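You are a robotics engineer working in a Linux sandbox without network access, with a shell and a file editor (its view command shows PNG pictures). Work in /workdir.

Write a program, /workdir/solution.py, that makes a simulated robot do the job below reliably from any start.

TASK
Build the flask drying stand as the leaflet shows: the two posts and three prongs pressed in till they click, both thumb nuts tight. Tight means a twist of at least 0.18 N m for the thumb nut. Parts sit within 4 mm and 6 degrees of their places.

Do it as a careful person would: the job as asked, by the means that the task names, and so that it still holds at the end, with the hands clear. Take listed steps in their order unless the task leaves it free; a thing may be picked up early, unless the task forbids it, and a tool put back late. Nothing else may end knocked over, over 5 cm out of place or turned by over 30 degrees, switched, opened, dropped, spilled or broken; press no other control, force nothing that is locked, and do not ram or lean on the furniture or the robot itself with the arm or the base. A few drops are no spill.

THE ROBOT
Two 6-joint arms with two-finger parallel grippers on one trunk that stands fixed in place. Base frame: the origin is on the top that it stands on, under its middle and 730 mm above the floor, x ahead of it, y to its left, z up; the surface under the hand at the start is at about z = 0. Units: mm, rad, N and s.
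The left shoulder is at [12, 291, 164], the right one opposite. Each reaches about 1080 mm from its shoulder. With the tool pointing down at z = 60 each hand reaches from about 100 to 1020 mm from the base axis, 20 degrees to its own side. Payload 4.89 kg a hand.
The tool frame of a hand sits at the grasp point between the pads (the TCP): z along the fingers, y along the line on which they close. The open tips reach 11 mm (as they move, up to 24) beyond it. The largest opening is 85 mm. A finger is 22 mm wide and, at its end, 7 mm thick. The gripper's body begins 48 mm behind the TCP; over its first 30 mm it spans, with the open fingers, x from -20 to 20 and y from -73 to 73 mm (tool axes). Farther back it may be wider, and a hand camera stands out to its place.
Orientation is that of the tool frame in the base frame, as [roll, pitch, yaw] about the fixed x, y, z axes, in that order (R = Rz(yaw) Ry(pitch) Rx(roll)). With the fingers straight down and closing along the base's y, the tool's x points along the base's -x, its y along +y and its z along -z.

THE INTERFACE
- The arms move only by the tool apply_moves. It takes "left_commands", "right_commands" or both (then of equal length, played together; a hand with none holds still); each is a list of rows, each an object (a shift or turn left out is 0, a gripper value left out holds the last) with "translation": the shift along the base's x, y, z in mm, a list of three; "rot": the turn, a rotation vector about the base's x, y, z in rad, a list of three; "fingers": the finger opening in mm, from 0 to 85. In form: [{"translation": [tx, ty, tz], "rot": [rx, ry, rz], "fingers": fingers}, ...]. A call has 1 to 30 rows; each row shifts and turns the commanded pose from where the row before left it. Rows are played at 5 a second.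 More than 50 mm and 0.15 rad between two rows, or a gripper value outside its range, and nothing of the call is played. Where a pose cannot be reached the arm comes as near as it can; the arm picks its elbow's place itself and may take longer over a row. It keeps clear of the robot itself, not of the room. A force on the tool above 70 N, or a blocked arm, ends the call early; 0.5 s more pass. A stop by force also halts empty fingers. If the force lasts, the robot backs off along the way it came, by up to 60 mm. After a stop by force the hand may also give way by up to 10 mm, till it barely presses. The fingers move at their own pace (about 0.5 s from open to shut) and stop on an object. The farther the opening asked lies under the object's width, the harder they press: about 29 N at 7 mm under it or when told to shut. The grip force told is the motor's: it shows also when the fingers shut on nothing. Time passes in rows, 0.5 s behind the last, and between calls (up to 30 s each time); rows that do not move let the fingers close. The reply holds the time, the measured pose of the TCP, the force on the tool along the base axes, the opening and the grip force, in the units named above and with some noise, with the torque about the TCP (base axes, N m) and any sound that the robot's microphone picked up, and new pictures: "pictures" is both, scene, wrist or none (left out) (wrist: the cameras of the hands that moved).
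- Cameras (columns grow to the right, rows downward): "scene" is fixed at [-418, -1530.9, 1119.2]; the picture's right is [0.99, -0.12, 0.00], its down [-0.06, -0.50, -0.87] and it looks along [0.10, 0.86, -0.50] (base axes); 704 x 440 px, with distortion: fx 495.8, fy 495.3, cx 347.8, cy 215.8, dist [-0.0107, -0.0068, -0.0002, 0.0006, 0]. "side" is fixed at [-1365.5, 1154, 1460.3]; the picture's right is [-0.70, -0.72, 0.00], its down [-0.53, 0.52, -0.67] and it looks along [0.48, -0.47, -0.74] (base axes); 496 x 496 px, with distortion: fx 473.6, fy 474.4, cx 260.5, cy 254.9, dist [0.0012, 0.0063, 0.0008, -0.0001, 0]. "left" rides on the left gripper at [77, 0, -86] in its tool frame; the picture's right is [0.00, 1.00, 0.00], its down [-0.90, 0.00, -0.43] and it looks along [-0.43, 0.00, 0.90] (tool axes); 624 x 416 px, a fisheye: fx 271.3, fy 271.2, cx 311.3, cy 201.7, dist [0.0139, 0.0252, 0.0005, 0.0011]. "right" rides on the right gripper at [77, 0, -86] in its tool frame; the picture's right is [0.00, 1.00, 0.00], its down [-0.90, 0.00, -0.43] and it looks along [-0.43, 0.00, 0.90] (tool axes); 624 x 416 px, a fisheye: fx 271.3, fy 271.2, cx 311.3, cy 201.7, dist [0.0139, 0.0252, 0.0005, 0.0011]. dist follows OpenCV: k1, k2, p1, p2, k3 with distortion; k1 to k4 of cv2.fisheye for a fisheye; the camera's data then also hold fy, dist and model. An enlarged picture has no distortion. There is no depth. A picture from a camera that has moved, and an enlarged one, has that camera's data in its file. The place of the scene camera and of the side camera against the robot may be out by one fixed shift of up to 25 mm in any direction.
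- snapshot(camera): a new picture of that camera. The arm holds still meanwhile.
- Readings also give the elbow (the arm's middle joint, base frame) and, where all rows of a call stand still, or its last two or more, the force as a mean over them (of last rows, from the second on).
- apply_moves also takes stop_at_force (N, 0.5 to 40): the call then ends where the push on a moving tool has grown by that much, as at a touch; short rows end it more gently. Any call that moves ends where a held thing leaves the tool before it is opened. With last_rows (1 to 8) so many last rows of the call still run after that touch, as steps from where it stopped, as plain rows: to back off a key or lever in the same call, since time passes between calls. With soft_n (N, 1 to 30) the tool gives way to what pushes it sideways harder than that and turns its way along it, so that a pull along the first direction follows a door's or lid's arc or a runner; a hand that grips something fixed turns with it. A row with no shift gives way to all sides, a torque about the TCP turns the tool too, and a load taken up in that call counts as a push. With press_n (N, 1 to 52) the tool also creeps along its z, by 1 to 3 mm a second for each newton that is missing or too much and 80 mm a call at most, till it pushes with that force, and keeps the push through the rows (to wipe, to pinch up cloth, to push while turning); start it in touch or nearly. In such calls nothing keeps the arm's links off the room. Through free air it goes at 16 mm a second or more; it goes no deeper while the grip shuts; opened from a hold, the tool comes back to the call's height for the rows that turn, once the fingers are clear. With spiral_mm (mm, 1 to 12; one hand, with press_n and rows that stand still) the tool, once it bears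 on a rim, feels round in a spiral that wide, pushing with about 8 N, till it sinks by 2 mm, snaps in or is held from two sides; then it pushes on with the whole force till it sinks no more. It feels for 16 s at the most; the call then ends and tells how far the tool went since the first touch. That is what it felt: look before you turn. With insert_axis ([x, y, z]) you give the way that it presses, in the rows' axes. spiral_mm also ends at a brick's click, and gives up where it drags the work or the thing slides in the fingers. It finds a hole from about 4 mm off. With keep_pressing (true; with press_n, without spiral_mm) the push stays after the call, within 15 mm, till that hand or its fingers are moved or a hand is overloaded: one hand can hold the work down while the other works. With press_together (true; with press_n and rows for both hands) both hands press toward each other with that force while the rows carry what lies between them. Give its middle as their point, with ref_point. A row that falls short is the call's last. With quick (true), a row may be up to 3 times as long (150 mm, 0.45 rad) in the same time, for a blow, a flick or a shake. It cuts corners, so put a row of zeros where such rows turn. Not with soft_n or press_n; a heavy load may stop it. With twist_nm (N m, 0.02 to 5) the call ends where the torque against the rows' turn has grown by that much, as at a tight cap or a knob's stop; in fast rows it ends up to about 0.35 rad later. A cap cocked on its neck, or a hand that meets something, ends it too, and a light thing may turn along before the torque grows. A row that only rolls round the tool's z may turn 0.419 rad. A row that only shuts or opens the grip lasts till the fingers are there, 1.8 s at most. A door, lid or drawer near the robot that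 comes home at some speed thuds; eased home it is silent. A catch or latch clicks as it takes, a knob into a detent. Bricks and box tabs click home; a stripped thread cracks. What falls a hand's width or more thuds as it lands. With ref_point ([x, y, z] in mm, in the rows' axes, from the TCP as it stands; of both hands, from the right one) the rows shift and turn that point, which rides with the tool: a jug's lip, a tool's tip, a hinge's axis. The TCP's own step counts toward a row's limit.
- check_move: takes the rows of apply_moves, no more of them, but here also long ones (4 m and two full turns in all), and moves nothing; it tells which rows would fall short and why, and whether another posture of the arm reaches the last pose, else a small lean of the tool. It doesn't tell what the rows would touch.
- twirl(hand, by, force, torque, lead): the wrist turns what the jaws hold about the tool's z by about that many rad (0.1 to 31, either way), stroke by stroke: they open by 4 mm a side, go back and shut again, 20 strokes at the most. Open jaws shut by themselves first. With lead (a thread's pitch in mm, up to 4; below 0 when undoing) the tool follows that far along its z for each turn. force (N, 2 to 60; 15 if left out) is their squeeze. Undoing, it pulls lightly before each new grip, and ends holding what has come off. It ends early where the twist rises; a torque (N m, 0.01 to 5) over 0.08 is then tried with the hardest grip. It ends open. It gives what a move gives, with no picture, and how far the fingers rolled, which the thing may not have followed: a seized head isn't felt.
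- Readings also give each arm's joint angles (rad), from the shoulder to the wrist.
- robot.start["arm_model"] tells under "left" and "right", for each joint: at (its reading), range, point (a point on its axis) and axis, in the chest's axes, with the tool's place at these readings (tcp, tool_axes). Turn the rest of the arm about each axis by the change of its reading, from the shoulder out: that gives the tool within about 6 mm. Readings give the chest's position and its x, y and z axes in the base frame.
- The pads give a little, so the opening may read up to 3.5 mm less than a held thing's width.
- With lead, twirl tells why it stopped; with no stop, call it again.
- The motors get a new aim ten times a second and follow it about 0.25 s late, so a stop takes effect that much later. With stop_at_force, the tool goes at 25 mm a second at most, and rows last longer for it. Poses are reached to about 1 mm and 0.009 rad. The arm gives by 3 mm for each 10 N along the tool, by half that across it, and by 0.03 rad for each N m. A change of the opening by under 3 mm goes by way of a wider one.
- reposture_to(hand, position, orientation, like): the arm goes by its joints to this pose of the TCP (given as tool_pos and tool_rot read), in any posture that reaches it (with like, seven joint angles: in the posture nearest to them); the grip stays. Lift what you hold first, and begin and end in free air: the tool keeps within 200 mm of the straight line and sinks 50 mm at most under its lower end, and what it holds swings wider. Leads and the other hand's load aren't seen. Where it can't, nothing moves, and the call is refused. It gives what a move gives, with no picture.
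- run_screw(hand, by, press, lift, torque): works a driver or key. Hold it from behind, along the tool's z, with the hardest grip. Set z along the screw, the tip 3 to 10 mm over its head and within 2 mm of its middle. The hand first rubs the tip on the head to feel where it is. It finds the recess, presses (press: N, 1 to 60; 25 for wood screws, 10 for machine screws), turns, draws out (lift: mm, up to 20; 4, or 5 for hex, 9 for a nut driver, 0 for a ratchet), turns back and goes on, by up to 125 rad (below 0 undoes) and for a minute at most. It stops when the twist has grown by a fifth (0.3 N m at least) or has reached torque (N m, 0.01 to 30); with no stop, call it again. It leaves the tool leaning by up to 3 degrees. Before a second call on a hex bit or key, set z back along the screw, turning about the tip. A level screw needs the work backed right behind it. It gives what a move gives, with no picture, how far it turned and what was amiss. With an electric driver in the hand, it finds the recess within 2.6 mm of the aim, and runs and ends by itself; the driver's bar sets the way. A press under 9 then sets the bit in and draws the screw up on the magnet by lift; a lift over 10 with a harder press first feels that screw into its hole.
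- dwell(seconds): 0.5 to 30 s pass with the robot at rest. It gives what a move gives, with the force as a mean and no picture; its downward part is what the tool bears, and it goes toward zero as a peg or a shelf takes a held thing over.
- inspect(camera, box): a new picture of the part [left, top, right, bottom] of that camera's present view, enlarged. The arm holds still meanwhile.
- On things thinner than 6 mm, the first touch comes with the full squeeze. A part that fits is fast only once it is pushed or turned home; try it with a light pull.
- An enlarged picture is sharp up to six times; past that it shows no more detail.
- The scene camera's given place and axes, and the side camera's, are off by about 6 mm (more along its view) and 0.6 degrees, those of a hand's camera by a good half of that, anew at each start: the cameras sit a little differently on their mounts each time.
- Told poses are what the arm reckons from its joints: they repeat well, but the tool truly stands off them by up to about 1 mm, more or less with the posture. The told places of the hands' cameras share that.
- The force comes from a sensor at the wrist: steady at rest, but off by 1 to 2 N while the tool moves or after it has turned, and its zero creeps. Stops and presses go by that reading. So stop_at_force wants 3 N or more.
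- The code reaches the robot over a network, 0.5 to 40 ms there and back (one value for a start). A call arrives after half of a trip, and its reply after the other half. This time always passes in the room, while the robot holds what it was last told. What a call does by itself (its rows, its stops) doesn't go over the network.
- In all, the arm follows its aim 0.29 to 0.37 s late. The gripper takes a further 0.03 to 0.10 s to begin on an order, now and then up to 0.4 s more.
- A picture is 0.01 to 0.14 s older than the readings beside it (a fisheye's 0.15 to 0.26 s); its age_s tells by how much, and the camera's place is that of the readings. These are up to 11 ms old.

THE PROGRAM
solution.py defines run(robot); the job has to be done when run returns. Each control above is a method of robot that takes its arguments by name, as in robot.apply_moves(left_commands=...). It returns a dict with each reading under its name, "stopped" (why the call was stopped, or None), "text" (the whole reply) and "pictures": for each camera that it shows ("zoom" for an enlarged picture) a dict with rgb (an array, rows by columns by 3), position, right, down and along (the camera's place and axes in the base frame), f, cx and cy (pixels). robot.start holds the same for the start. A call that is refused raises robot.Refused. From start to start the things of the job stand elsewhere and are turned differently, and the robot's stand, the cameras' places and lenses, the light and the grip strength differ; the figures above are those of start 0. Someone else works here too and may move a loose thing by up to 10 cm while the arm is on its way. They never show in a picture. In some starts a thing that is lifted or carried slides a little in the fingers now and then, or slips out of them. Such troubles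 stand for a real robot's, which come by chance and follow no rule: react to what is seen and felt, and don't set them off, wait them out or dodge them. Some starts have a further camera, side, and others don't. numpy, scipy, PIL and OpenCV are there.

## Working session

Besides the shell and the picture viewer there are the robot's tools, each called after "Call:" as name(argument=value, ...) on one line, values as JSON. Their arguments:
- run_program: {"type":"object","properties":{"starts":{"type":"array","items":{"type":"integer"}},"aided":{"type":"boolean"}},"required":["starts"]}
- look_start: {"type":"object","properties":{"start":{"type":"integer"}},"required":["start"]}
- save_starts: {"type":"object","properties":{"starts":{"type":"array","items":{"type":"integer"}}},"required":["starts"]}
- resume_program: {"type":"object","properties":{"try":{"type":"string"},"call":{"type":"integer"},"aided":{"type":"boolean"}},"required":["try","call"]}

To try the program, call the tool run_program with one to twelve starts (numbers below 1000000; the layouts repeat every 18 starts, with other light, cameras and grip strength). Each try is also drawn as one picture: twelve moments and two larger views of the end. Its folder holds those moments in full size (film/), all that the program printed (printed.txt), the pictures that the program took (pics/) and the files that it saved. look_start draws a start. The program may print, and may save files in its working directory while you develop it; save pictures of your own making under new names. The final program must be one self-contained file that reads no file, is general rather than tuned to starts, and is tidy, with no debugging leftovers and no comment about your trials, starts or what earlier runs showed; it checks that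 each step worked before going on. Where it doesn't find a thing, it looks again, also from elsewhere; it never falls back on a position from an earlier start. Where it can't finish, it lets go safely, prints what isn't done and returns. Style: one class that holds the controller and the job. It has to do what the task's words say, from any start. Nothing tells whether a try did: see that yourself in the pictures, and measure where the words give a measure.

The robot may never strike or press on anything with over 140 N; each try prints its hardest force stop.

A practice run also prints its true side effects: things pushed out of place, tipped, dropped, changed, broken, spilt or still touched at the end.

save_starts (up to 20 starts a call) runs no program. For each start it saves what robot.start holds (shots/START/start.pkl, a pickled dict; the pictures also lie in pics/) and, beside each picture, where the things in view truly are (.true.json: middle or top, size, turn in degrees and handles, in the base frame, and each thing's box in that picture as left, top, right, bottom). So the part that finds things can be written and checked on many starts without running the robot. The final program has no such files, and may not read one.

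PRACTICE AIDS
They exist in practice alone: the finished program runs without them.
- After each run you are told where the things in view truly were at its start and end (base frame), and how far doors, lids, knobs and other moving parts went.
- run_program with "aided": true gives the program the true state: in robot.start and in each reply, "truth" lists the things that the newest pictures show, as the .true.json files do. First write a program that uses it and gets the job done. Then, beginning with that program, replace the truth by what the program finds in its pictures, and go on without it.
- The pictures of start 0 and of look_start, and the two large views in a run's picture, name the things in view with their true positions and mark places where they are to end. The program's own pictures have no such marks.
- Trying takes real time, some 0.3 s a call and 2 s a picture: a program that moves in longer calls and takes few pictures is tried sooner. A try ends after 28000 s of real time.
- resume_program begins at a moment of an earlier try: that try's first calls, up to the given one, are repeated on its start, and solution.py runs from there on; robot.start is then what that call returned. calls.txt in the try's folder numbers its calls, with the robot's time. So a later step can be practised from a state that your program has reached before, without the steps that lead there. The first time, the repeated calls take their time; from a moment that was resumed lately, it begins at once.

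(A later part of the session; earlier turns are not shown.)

```bash
cd /workdir && ls -la . src && wc -l src/* && cat mk.sh
```

```text
.:
total 8660
drwxr-xr-x 11 agent agent    4096 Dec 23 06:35 .
drwxr-xr-x 22 root  root     4096 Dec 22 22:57 ..
drwxr-xr-x  2 agent agent    4096 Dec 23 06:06 __pycache__
-rw-r--r--  1 agent agent    1730 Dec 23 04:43 b1.py
-rw-r--r--  1 agent agent    1503 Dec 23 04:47 b2.py
-rw-r--r--  1 agent agent    1307 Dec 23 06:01 b3.py
-rw-r--r--  1 agent agent    1268 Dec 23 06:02 b4.py
-rw-r--r--  1 agent agent    1914 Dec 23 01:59 c1.py
-rw-r--r--  1 agent agent     441 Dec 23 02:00 c2.py
-rw-r--r--  1 agent agent     613 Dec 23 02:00 c3.py
-rw-r--r--  1 agent agent    1936 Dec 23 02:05 c4.py
-rw-r--r--  1 agent agent     785 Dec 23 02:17 d1.py
-rw-r--r--  1 agent agent    1870 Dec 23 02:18 d2.py
-rw-r--r--  1 agent agent    1148 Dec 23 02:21 d3.py
-rw-r--r--  1 agent agent   92053 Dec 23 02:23 d3_0.pkl
-rw-r--r--  1 agent agent   78949 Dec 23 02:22 d3_1.pkl
-rw-r--r--  1 agent agent     607 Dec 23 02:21 d3r.py
-rw-r--r--  1 agent agent     858 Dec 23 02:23 d4.py
-rw-r--r--  1 agent agent    1495 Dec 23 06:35 d5.py
-rw-r--r--  1 agent agent     873 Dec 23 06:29 dd.py
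-rw-r--r--  1 agent agent    2770 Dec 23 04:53 dv.py
-rw-r--r--  1 agent agent     844 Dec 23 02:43 e1.py
-rw-r--r--  1 agent agent    3376 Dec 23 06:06 extra.py
-rw-r--r--  1 agent agent 8285989 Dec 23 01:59 feat.pkl
-rw-r--r--  1 agent agent    2790 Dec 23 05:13 fk.py
-rw-r--r--  1 agent agent    1005 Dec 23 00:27 g1.py
-rw-r--r--  1 agent agent    1953 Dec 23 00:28 g2.py
-rw-r--r--  1 agent agent    1461 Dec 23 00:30 g3.py
-rw-r--r--  1 agent agent    3864 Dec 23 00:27 geo.py
-rw-r--r--  1 agent agent     672 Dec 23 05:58 h1.py
-rw-r--r--  1 agent agent    1282 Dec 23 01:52 kin.py
-rwxr-xr-x  1 agent agent     440 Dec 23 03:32 lg.sh
-rw-r--r--  1 agent agent    4434 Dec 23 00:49 lib0.py
-rw-r--r--  1 agent agent   89941 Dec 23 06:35 main.py
-rwxr-xr-x  1 agent agent     509 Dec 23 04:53 mk.sh
-rw-r--r--  1 agent agent     734 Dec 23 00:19 mont.py
-rw-r--r--  1 agent agent    1022 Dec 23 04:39 mv.py
-rw-r--r--  1 agent agent    1115 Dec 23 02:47 p1.py
-rw-r--r--  1 agent agent     712 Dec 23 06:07 p1_0.txt
-rw-r--r--  1 agent agent     686 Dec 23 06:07 p1_1.txt
-rw-r--r--  1 agent agent     692 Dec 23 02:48 p2.py
-rw-r--r--  1 agent agent    1692 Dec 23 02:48 p3.py
drwxr-xr-x  2 agent agent    4096 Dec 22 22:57 pics
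-rw-r--r--  1 agent agent     591 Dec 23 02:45 q.py
drwxr-xr-x 53 agent agent    4096 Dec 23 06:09 runs
-rw-r--r--  1 agent agent     394 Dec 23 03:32 sh.py
drwxr-xr-x 20 agent agent    4096 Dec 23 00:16 shots
-rw-r--r--  1 agent agent   90523 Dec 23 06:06 solution.py
drwxr-xr-x  2 agent agent    4096 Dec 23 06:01 src
drwxr-xr-x  2 agent agent    4096 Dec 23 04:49 src_v1
drwxr-xr-x  2 agent agent    4096 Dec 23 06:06 src_v2
drwxr-xr-x  3 agent agent    4096 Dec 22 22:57 start0
-rw-r--r--  1 agent agent     869 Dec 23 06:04 t1.py
-rw-r--r--  1 agent agent     851 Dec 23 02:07 t_survey.py
-rw-r--r--  1 agent agent    4993 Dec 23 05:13 tail.py
-rw-r--r--  1 agent agent     727 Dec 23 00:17 truth.py
drwxr-xr-x  2 agent agent    4096 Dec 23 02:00 v

src:
total 112
drwxr-xr-x  2 agent agent  4096 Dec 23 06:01 .
drwxr-xr-x 11 agent agent  4096 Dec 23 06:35 ..
-rw-r--r--  1 agent agent  8829 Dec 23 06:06 a_geom.py
-rw-r--r--  1 agent agent 11572 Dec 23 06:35 b_parts.py
-rw-r--r--  1 agent agent 15486 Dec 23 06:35 b_vision.py
-rw-r--r--  1 agent agent 12909 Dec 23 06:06 c_motion.py
-rw-r--r--  1 agent agent  5590 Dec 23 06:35 d_see.py
-rw-r--r--  1 agent agent 11136 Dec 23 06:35 e_find.py
-rw-r--r--  1 agent agent  6052 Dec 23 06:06 f_plan.py
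-rw-r--r--  1 agent agent 18367 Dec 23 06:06 g_job.py
  194 src/a_geom.py
  192 src/b_parts.py
  289 src/b_vision.py
  240 src/c_motion.py
   92 src/d_see.py
  195 src/e_find.py
   96 src/f_plan.py
  358 src/g_job.py
 1656 total
#!/bin/bash
# mk.sh [final | resume RUN CALL] ; extra.py (if there) is appended to dev builds
cd /workdir; cat src/*.py > main.py
if [ "$1" = final ]; then cp main.py solution.py; else cat main.py tail.py > solution.py; [ -f extra.py ] && cat extra.py >> solution.py; fi
if [ "$1" = resume ]; then python3 -c "
import pickle,glob
m=pickle.load(open(glob.glob('runs/$2*')[0]+'/marks.pkl','rb')); print('RESUME=%r'%pickle.dumps(m[$3]))" >> solution.py; fi
python3 -m py_compile solution.py && wc -l solution.py
```

```bash
cd /workdir && cat src/a_geom.py src/b_parts.py
```

```text
"""Builds the flask drying stand with two arms and their hand cameras.

Order of the leaflet: grid, cup, two posts, shelf, two thumb nuts, three prongs.
Each part is found in a picture, gripped, measured in the hand, felt into its
place and checked there. Lengths are mm, angles rad, poses 4 x 4 matrices.
"""
from itertools import product
from types import SimpleNamespace

import cv2
import numpy as np
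from scipy.ndimage import map_coordinates
from scipy.spatial.transform import Rotation

# ---------------------------------------------------------------- geometry

UP = np.array([0.0, 0.0, 1.0])
DOWN = np.diag([-1.0, 1.0, -1.0, 1.0])


def shift(x=0.0, y=0.0, z=0.0):
    pose = np.eye(4)
    pose[:3, 3] = x, y, z
    return pose


def turn(x=0.0, y=0.0, z=0.0):
    pose = np.eye(4)
    pose[:3, :3] = cv2.Rodrigues(np.array([x, y, z], float))[0]
    return pose


def inverse(pose):
    return np.linalg.inv(pose)


def carry(pose, points):
    """Points of a pose's own frame in the frame that the pose is given in."""
    points = np.asarray(points, float)
    if pose.ndim == 2:
        return points @ pose[:3, :3].T + pose[:3, 3]
    return points @ pose[:, :3, :3].transpose(0, 2, 1) + pose[:, None, :3, 3]


def rotation_between(start, end):
    return Rotation.from_matrix(end[:3, :3] @ start[:3, :3].T).as_rotvec()


def length(vectors):
    return np.linalg.norm(vectors, axis=-1)


def unit(vectors):
    return vectors / (length(vectors)[..., None] + 1e-12)


def straight(start, end, step=12.0):
    """Poses along a straight move, both ends included."""
    travel, twist = end[:3, 3] - start[:3, 3], rotation_between(start, end)
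    count = max(1, int(np.ceil(max(length(travel), 330 * length(twist)) / step)))
    share = np.linspace(0, 1, count + 1)[:, None]
    poses = np.tile(start, (count + 1, 1, 1))
    poses[:, :3, :3] = Rotation.from_rotvec(share * twist).as_matrix() @ start[:3, :3]
    poses[:, :3, 3] += share * travel
    return poses


def block(x, y, low, high, half_x, half_y=None, corner=0.0):
    """An upright prism with rounded corners; round if only one half width is given."""
    if half_y is None:
        half_y = corner = half_x
    return x, y, low, high, half_x, half_y, corner


def rim(x, y, z, half_x, half_y=None, corner=0.0):
    """Points round a level rounded rectangle or circle."""
    if half_y is None:
        half_y = corner = half_x
    angle = (np.arange(48) // 12 + np.arange(48) % 12 / 11) * np.pi / 2
    side = np.repeat([[1, 1], [-1, 1], [-1, -1], [1, -1]], 12, axis=0)
    flat = side * [half_x - corner, half_y - corner] + corner * np.c_[np.cos(angle), np.sin(angle)]
    return np.unique(np.c_[flat + [x, y], np.full(48, z)].round(6), axis=0)


def distance_to_blocks(points, pose, blocks):
    """Distance from each point to the nearest of a thing's blocks (below 0 inside)."""
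    x, y, low, high, half_x, half_y, corner = np.array(blocks, float).T
    local = carry(inverse(pose), points.reshape(-1, 3))
    out_x = abs(local[:, :1] - x) - half_x + corner
    out_y = abs(local[:, 1:2] - y) - half_y + corner
    out_z = abs(local[:, 2:] - (low + high) / 2) - (high - low) / 2
    flat = np.hypot(np.maximum(out_x, 0), np.maximum(out_y, 0)) - corner
    distance = np.hypot(np.maximum(flat, 0), np.maximum(out_z, 0))
    return distance.min(axis=1).reshape(points.shape[:-1])


# ---------------------------------------------------------------- the robot's shape

HANDS = ('left', 'right')
MIRROR = {'left': np.array([1.0, -1.0, 1.0]), 'right': np.ones(3)}
SHOULDER = np.array([60.0, -420.0, 164.0])
UPPER_ARM, FOREARM, WRIST_OFFSET, WRIST_LINK, HAND_LENGTH = 425.0, 392.0, 134.0, 100.0, 242.0
JOINT_LOW = np.array([-2.9, -1.6, 0.2, -1.1, 0.35, -2.98])
JOINT_HIGH = np.array([2.9, 1.9, 2.77, 4.7, 2.8, 2.98])
ARM_RADII = np.array([84, 74, 62] + [58, 60, 62] + [24] * 3 + [52] * 9 + [60] * 3 + [46] * 8 + [44] * 4, float)
PEDESTAL, HOUSING, UPPER_PARTS, FOREARM_PARTS, WRIST_PARTS = 3, 9, 18, slice(21, 28), 29
PARKINGS = [np.array([swing, lean, bend, lean + bend, np.pi / 2, 0.0])
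            for swings in ((-1.8, -2.3, -2.75, -1.2), (-0.8, -0.4, 0.0, 0.4))
            for lean, bend in ((-0.25, 1.6), (0.3, 0.7), (-0.2, 1.0), (-0.6, 1.6)) for swing in swings]
PEDESTALS = ((60, -420, 100), (60, 420, 100), (0, 0, 70))
MAST = np.array([[0, 0, 20, 52], [15, 0, 95, 42], [-45, 0, 110, 36]]
                + [[20 - 0.19 * z, 0, z, 26] for z in range(130, 1000, 25)], float)


def finger_reach(gap):
    """How far the finger tips stand beyond the TCP at this opening."""
    return np.sqrt(57.1 ** 2 - (gap / 2 - 4.9) ** 2) - 32


def hand_spheres(gap):
    """The hand as spheres (x, y, z, radius) in the tool frame."""
    tip, half = finger_reach(gap), gap / 2
    spheres = [[0, 0, z, 43] for z in (-255, -215, -180, -145, -112)]
    spheres += [[-46, 0, -105, 24], [50, 0, -112, 14], [85, 0, -103, 22]]
    for side in (-1, 1):
        spheres += [[0, side * 24, -72, 27], [0, side * (58 + 0.12 * gap), -72, 17],
                    [0, side * (half + 24), tip - 52, 16], [0, side * (half + 9), tip - 47, 13],
                    [0, side * (41 + 0.31 * gap), tip / 2 - 62, 16]]
        spheres += [[x, side * (half + out), tip - back, radius] for x in (-6, 6)
                    for out, back, radius in ((4, 5.5, 5.5), (5, 14, 6.5), (7, 23, 7.5), (8, 33, 8))]
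    return np.array(spheres, float)


def forward(hand, joints):
    """Tool poses and the middles of the arm's spheres for rows of six joint angles."""
    q = np.atleast_2d(joints).T[:, :, None]
    out = np.hstack([np.cos(q[0]), np.sin(q[0]), 0 * q[0]])
    across = np.cross(UP, out)
    shoulder = SHOULDER + 0 * out
    elbow = shoulder + UPPER_ARM * (out * np.sin(q[1]) + UP * np.cos(q[1]))
    cuff = elbow + FOREARM * (out * np.sin(q[1] + q[2]) + UP * np.cos(q[1] + q[2]))
    pitch = q[1] + q[2] - q[3]
    back = UP * np.sin(pitch) - out * np.cos(pitch)
    knuckle = cuff + WRIST_OFFSET * across
    z = np.sin(q[4]) * np.cross(back, across) + np.cos(q[4]) * across
    x = np.cos(q[5]) * back + np.sin(q[5]) * np.cross(z, back)
    tcp = knuckle - WRIST_LINK * back + HAND_LENGTH * z
    middles = [shoulder + UP * rise for rise in (-134, -70, 10)]
    middles += [shoulder + across * offset for offset in (70, 115, 155)]
    middles += [shoulder + 193 * across + 42 * (out * np.sin(angle) - UP * np.cos(angle)) for angle in (-0.9, 0, 0.9)]
    middles += [shoulder + 138 * across + t * (elbow - shoulder) for t in np.linspace(0.1, 0.9, 9)]
    middles += [elbow + across * offset for offset in (145, 75, 7)]
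    middles += [elbow + 7 * across + t * (cuff - elbow) for t in np.linspace(0.12, 0.9, 8)]
    middles += [cuff, cuff + 65 * across, knuckle + 8 * back, knuckle - 50 * back]
    mirror = MIRROR[hand]
    poses = np.tile(np.eye(4), (len(out), 1, 1))
    poses[:, :3] = np.stack([x * mirror, np.cross(z * mirror, x * mirror), z * mirror, tcp * mirror], axis=2)
    return poses, np.stack(middles, axis=1) * mirror


def joints_for(hand, poses):
    """Joint angles for tool poses, elbow up; NaN where a pose is out of reach."""
    poses = poses.reshape(-1, 4, 4)
    x, z, tcp = (poses[:, :3, column] * MIRROR[hand] for column in (0, 2, 3))
    wrist = tcp - HAND_LENGTH * z - SHOULDER
    with np.errstate(invalid='ignore'):
        swing = np.arctan2(wrist[:, 1], wrist[:, 0]) - np.arcsin(WRIST_OFFSET / length(wrist[:, :2]))
        out = np.c_[np.cos(swing), np.sin(swing), 0 * swing]
        across = np.cross(UP, out)
        back = unit(np.cross(across, z))
        knuckle = wrist + WRIST_LINK * back
        far, high = (knuckle * out).sum(axis=1), knuckle[:, 2]
        bend = np.arccos((far ** 2 + high ** 2 - UPPER_ARM ** 2 - FOREARM ** 2) / (2 * UPPER_ARM * FOREARM))
        lean = np.arctan2(far, high) - np.arctan2(FOREARM * np.sin(bend), UPPER_ARM + FOREARM * np.cos(bend))
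        pitch = np.arctan2(back[:, 2], -(back * out).sum(axis=1))
        joints = np.c_[swing, lean, bend, lean + bend - pitch, np.arccos((z * across).sum(axis=1)),
                       np.arctan2((x * np.cross(z, back)).sum(axis=1), (x * back).sum(axis=1))]
        joints[~((joints > JOINT_LOW) & (joints < JOINT_HIGH)).all(axis=1)] = np.nan
    return joints


def gaps_between(middles, radii, other_middles, other_radii):
    """For each posture, the least gap between two sets of spheres."""
    square = ((middles ** 2).sum(axis=-1)[..., None] + (other_middles ** 2).sum(axis=-1)[..., None, :]
              - 2 * middles @ np.swapaxes(other_middles, -1, -2))
    return (np.sqrt(np.maximum(square, 0)) - radii[:, None] - other_radii).min(axis=(1, 2))


def other_hand(hand):
    return HANDS[hand == 'left']


def row(travel=(0, 0, 0), twist=(0, 0, 0)):
    return {'translation': [float(value) for value in travel], 'rot': [float(value) for value in twist]}


# ---------------------------------------------------------------- the things of the job
#
# Each kind has its origin under its middle, z up as it stands in the finished stand.
# blocks: its bulk. turns: its symmetry about z. width, spots: where the pads take it.
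# lead_in: how far above its seat it meets the stand. push: the force that seats it.
# held: its outlines as seen in the hand. looks: how it shows from above when it stands
# upright, lies on its side (its -x upward) or stands on its head.

UPRIGHT, LYING, UPSIDE_DOWN = 1, 0, -1


def attitude(pose):
    return round(0.7 * pose[2, 2])


def points(xs, ys, zs):
    return np.array(list(product(xs, ys, zs)), float)


def hull(*rims):
    return np.vstack(rims)


def look(probes, around, edges=(), leans=(), sway=(0.01, 0.01)):
    """probes: groups of points that show a colour; around: the same for what lies beside the thing.

    edges: convex outlines, each with the cue that tells its inside from its outside.
    leans: turns about x and y in which it may come to rest on other things; sway: its scatter about these.
    """
    return SimpleNamespace(probes=probes, around=around, edges=list(edges), leans=[(0, 0), *leans], sway=sway)


def kind(blocks, looks, held=(), turns=1, **handling):
    corners = np.vstack([rim(x, y, z, a, b, corner) for x, y, low, high, a, b, corner in blocks for z in (low, high)])
    return SimpleNamespace(blocks=blocks, looks=looks, held=list(held or looks[UPRIGHT].edges), turns=turns, corners=corners,
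                           middle=(corners.min(axis=0) + corners.max(axis=0)) / 2, **handling)


def beside(colour, half_x, half_y, z):
    """Probes along the four sides of a level rectangle."""
    shares = np.array([-0.6, 0, 0.6])
    return [(colour, np.vstack([points(half_x * shares, [-half_y, half_y], [z]), points([-half_x, half_x], half_y * shares, [z])]))]


SQUARE_SOCKETS = ((-100, 45), (100, 45))
ROUND_SOCKETS = ((-95, -36), (-30, -36), (35, -36))
RING = (97, -36)
PLATE_TOP = 24.0
PLATE_LEANS = dict(leans=[(0, 0.22), (0, 0.44), (0.4, 0)], sway=(0.2, 0.15))
PLATE_SPOTS = [(x, 0, 5) for x in (0, -30, 30, -60, 60)]
CUP_WALL, CUP_MOUTH = hull(rim(0, 0, 0.5, 24), rim(0, 0, 69.6, 24)), rim(0, 0, 69.6, 21)
KNURL, HUB = hull(rim(0, 0, 5, 13.7), rim(0, 0, 17.4, 13.7)), hull(rim(0, 0, 0, 7.7), rim(0, 0, 5, 7.7))
STUD = hull(rim(0, 0, 125, 2.9), rim(0, 0, 144.5, 2.9), rim(0, 0, 146, 2))
PRONG_TIP = hull(rim(0, 0, 102, 6.5), *[rim(0, 0, 124.5 + 4 * np.sin(angle), 2.5 + 4 * np.cos(angle))
                                       for angle in np.linspace(0, np.pi / 2, 5)])
COLLAR, ROD = hull(rim(0, 0, 12.7, 7.7), rim(0, 0, 24, 7.7), rim(0, 0, 25, 6.7)), hull(rim(0, 0, 25, 4), rim(0, 0, 102, 4))
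LEAFLET_FACE = shift(y=-94) @ turn(x=-0.47)

KINDS = {
    'leaflet': kind(
        [block(0, z / 4, 0, z + 30, 212, 98 - z / 4) for z in range(0, 265, 30)],
        {UPRIGHT: look(
            [('pale', carry(LEAFLET_FACE, points(xs, [0], zs)))
             for xs, zs in ((range(-190, 60, 38), [10]), ([-200], [30, 70, 110]), ([200], [30, 70, 110]),
                            (range(-150, 151, 50), [70, 110, 150]))]
            + [('deep', carry(LEAFLET_FACE, points([98, 118, 138, 158], [0], [26, 40])))],
            [('wood', points(range(-190, 191, 38), [-108], [0]))]
            + [('wood', points([x], [-98, -90, -82], [0])) for x in (-226, 226)])}),
    'base': kind(
        [block(0, 0, 0, PLATE_TOP, 130, 75, 3), block(*RING, 0, 33, 28)]
        + [block(x, y, 0, 52, 11.2, 11.2, 5) for x, y in SQUARE_SOCKETS]
        + [block(x, y, 0, 40, 8.9) for x, y in ROUND_SOCKETS],
        {UPRIGHT: look(
            [('pale', np.vstack([points([-65, -20, 20, 65], [8, 35, 66], [24]), points([-121, 121], [8], [24]),
                                 points([-120, -62, 2, 60], [-67], [24])])),
             ('dark', np.array([[x, y, 42] for x, y in SQUARE_SOCKETS] + [[x, y, 33] for x, y in ROUND_SOCKETS], float))],
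            beside('wood', 144.5, 89.5, 10),
            [(hull(*[rim(x, y, z, 11.15, 11.15, 5) for z in (24, 52)]), 'dark') for x, y in SQUARE_SOCKETS]
            + [(hull(rim(x, y, 24, 8.9), rim(x, y, 38.3, 8.9), rim(x, y, 39.8, 7.9)), 'dark') for x, y in ROUND_SOCKETS]
            + [(hull(rim(*RING, 24, 28), rim(*RING, 33, 28)), 'dark'),
               (hull(*[rim(0, 0, z, 130, 75, 2) for z in (1, 23.5)]), 'cool')])}),
    'holder': kind(
        [block(0, 0, 0, 19, 125, 25)],
        {UPRIGHT: look([], [('not green', np.vstack([rim(x, 0, 122, 24)[::6] for x in (0, 50, 100)]))])}),
    'grid': kind(
        [block(0, 0, 0, 10, 91, 28)],
        {UPRIGHT: look(
            [('green', np.vstack([points([-65, 0, 65], [-19, 19], [10]), points([-87, -32, 32, 87], [-24, 24], [10])]))],
            beside('not green', 100.5, 37.5, 5),
            [(hull(rim(0, 0, 0, 91, 28), rim(0, 0, 10, 91, 28)), 'green')]
            + [(rim(x, 0, 10, 9.45), 'gap in green') for x in (-65, 0, 65)], **PLATE_LEANS)},
        turns=2, width=56, spots=PLATE_SPOTS, lead_in=16, push=6),
    'shelf': kind(
        [block(0, 0, 0, 10, 118, 28)],
        {UPRIGHT: look(
            [('pale', np.vstack([points([-111, -88, 88, 111], [-20, 20], [10]), points([-44, 0, 44], [-24, 24], [10])]))],
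            beside('wood', 127.5, 37.5, 5),
            [(rim(0, 0, 10, 118, 28), 'white')] + [(rim(x, 0, 9.8, 3.5), 'gap in white') for x in (-100, 100)]
            + [(rim(12.5 * k, 0, 10, 1.9, 20.8), 'gap in white') for k in (-6, -3, 0, 3, 6)], **PLATE_LEANS)},
        turns=2, width=56, spots=PLATE_SPOTS, lead_in=21, push=6),
    'cup': kind(
        [block(0, 0, 0, 70, 24)],
        {UPRIGHT: look([('blue', rim(0, 0, 68, 20)[::4]), ('deep', points([-10, 10], [-10, 10], [50, 66]))],
                       beside('not blue', 38.5, 38.5, 10), [(rim(0, 0, 69.6, 24), 'blue'), (CUP_MOUTH, 'gap in white')]),
         LYING: look([('blue', points([0], [-19, 0, 19], [5, 35, 65]))],
                     [('not blue', np.vstack([points([0], [-32, 32], [10, 35, 60]), points([0], [-15, 15], [-12, 82])]))],
                     [(CUP_WALL, 'blue'), (CUP_MOUTH, 'gap in white')], [(0, 0.35), (0, -0.35)], (0.01, 0.15)),
         UPSIDE_DOWN: look([('blue', np.vstack([rim(0, 0, 2, 20)[::4], [[0, 0, 2]]]))],
                           beside('not blue', 38.5, 38.5, 60), [(CUP_WALL, 'blue')])},
        [(rim(0, 0, 69.6, 24), 'blue'), (CUP_MOUTH, 'gap in white'), (CUP_WALL, 'blue')],
        turns=12, width=48, spots=[(0, 0, 60), (0, 0, 40)], lead_in=9, push=6),
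    'nut': kind(
        [block(0, 0, 0, 18, 14)],
        {UPRIGHT: look([('dark', np.vstack([rim(0, 0, 11, 10)[::6], [[0, 0, 11]]]))],
                       beside('not dark', 24, 24, 9), [(KNURL, 'dark')]),
         LYING: look([('dark', np.vstack([points([0], [-11, 0, 11], [8, 15]), points([0], [-4, 4], [2])]))],
                     [('not dark', np.vstack([points([0], [-20, 20], [5, 14]), points([0], [-9, 0, 9], [-6, 24])]))],
                     [(KNURL, 'dark'), (HUB, 'dark')]),
         UPSIDE_DOWN: look([('dark', np.vstack([rim(0, 0, 11, 10)[::6], [[0, 0, 11]]]))],
                           beside('not dark', 24, 24, 9), [(KNURL, 'dark'), (rim(0, 0, 0, 3.4), 'dark')])},
        turns=12, width=28, spots=[(0, 0, 10)], lead_in=5, push=5),
    'post': kind(
        [block(0, 0, 0, 125, 7, 7, 1), block(0, 0, 125, 146, 3)],
        {UPRIGHT: look([('steel', np.vstack([points([-4, 4], [-4, 4], [125]), [[0, 0, 132]]]))], beside('wood', 17, 17, 125),
                       [(rim(0, 0, 125, 7, 7, 1), 'cool'), (np.maximum(STUD, [-3, -3, 131]), None)],
                       [(0, 0.3), (0.3, 0)], (0.12, 0.12)),
         LYING: look([('steel', points([-7], [-3, 3], [6, 35, 63, 90, 119])), ('steel', points([0], [0], [131, 136, 141]))],
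                     [('wood', np.vstack([points([-3], [-16, 16], [15, 45, 75, 105]), points([0], [-9, 9], [135, 143]),
                                          points([0], [-3, 3], [-9])]))],
                     [(points([-7], [-6.5, 6.5], [0.5, 124.5]), 'cool'), (STUD, None)], [(0, 0.21), (0, -0.21)], (0.04, 0.12))},
        [(rim(0, 0, 125, 7, 7, 1), None), (STUD, None), (hull(rim(0, 0, 0, 7, 7, 1), rim(0, 0, 125, 7, 7, 1)), None)],
        turns=4, width=14, spots=[(0, 0, 110), (0, 0, 85), (0, 0, 60)], lead_in=28, push=12),
    'prong': kind(
        [block(0, 0, 0, 102, 4), block(0, 0, 12.7, 25, 7.7), block(0, 0, 102, 128.5, 6.5)],
        {UPRIGHT: look([('green', points([0], [0], [110, 116, 122])), ('dark', rim(0, 0, 20, 5)[::8])],
                       [('not green', rim(0, 0, 116, 24)[::6])], [(PRONG_TIP, 'green'), (COLLAR, 'dark')], [(0, 0.28)], (0.12, 0.12)),
         LYING: look([('green', points([0], [-3, 3], [107, 115, 123])), ('dark', points([0], [-3, 3], [16, 22])),
                      ('steel', points([0], [0], range(35, 96, 15)))], [],
                     [(PRONG_TIP, 'green'), (COLLAR, 'dark'), (ROD, None)], [(0, 0.2), (0, -0.2)], (0.01, 0.12))},
        [(PRONG_TIP, None), (COLLAR, None), (ROD, None)],
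        turns=12, width=13.5, spots=[(0, 0, 122), (0, 0, 130)], lead_in=13, push=10),
}

IN_HOLDER = {'post 1': shift(-100, 0, 5), 'post 2': shift(-50, 0, 5),
             'prong 1': shift(0, 0, 6), 'prong 2': shift(50, 0, 6), 'prong 3': shift(100, 0, 6)}
NAMES = ['leaflet', 'base', 'holder', 'grid', 'shelf', 'cup', 'nut 1', 'nut 2'] + list(IN_HOLDER)
SEATS = {'grid': shift(-30, -36, PLATE_TOP), 'cup': shift(*RING, PLATE_TOP),
         'post 1': shift(-100, 45, PLATE_TOP), 'post 2': shift(100, 45, PLATE_TOP), 'shelf': shift(0, 45, 149),
         'nut 1': shift(-100, 45, 159), 'nut 2': shift(100, 45, 159),
         'prong 1': shift(-95, -36, 27), 'prong 2': shift(-30, -36, 27), 'prong 3': shift(35, -36, 27)}
THREAD, STROKE, TIGHT, TWIST_AIM = 6.4, 2.6, 0.21, 0.3
ATTEMPTS = 10
SHIFT_STEP, TURN_STEP = 1.05, 0.0087
OPENING = 18.0
TILTS = np.radians(np.arange(-180, 180, 15))
LOOKOUTS = [(420, -150, 180), (400, -150, -90), (450, -400, -150), (330, -50, 90), (200, 200, 180), (400, -150, 0)]
TABLE = (-220.0, 780.0, -720.0, 840.0)
TRAVEL_FLOOR = 195.0
UNSEEN_ZONES = {'leaflet': [block(600, 0, 0, 270, 190, 430)],
                'holder': [block(330, y, 0, 155, 100, 170) for y in (-440, 440)]}


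def span(blocks):
    """Radius of a ball about a thing's origin that holds all its blocks."""
    return max(np.sqrt((abs(x) + a) ** 2 + (abs(y) + b) ** 2 + high ** 2) for x, y, _, high, a, b, _ in blocks)


def spheres_of(shape, pose):
    """Spheres (x, y, z, radius) that fill a thing at this pose."""
    spheres = []
    for x, y, low, high, half_x, half_y, _ in shape.blocks:
        half = np.array([half_x, half_y, (high - low) / 2])
        radius = half.min()
        axes = [np.linspace(radius - size, size - radius, 1 + int(np.ceil((size - radius) / max(radius, 9))))
                for size in half]
        middles = carry(pose, points(*axes) + [x, y, (low + high) / 2])
        spheres.append(np.c_[middles, np.full(len(middles), radius + 1)])
    return np.vstack(spheres)


def rest(shape, way, lean=(0, 0), height=0.0):
    """A thing's pose in this attitude and lean, its middle over the origin and its lowest point at that height."""
    pose = turn(*lean) @ turn(y=np.arccos(way)) @ shift(*-shape.middle)
    return shift(z=height - carry(pose, shape.corners)[:, 2].min()) @ pose


def heading(shape, pose):
    """The level frame at a thing's middle, turned as the thing is from its rest."""
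    level = pose @ turn(y=-np.arccos(attitude(pose)))
    return shift(*carry(pose, shape.middle)) @ turn(z=np.arctan2(level[1, 0], level[0, 0]))
```

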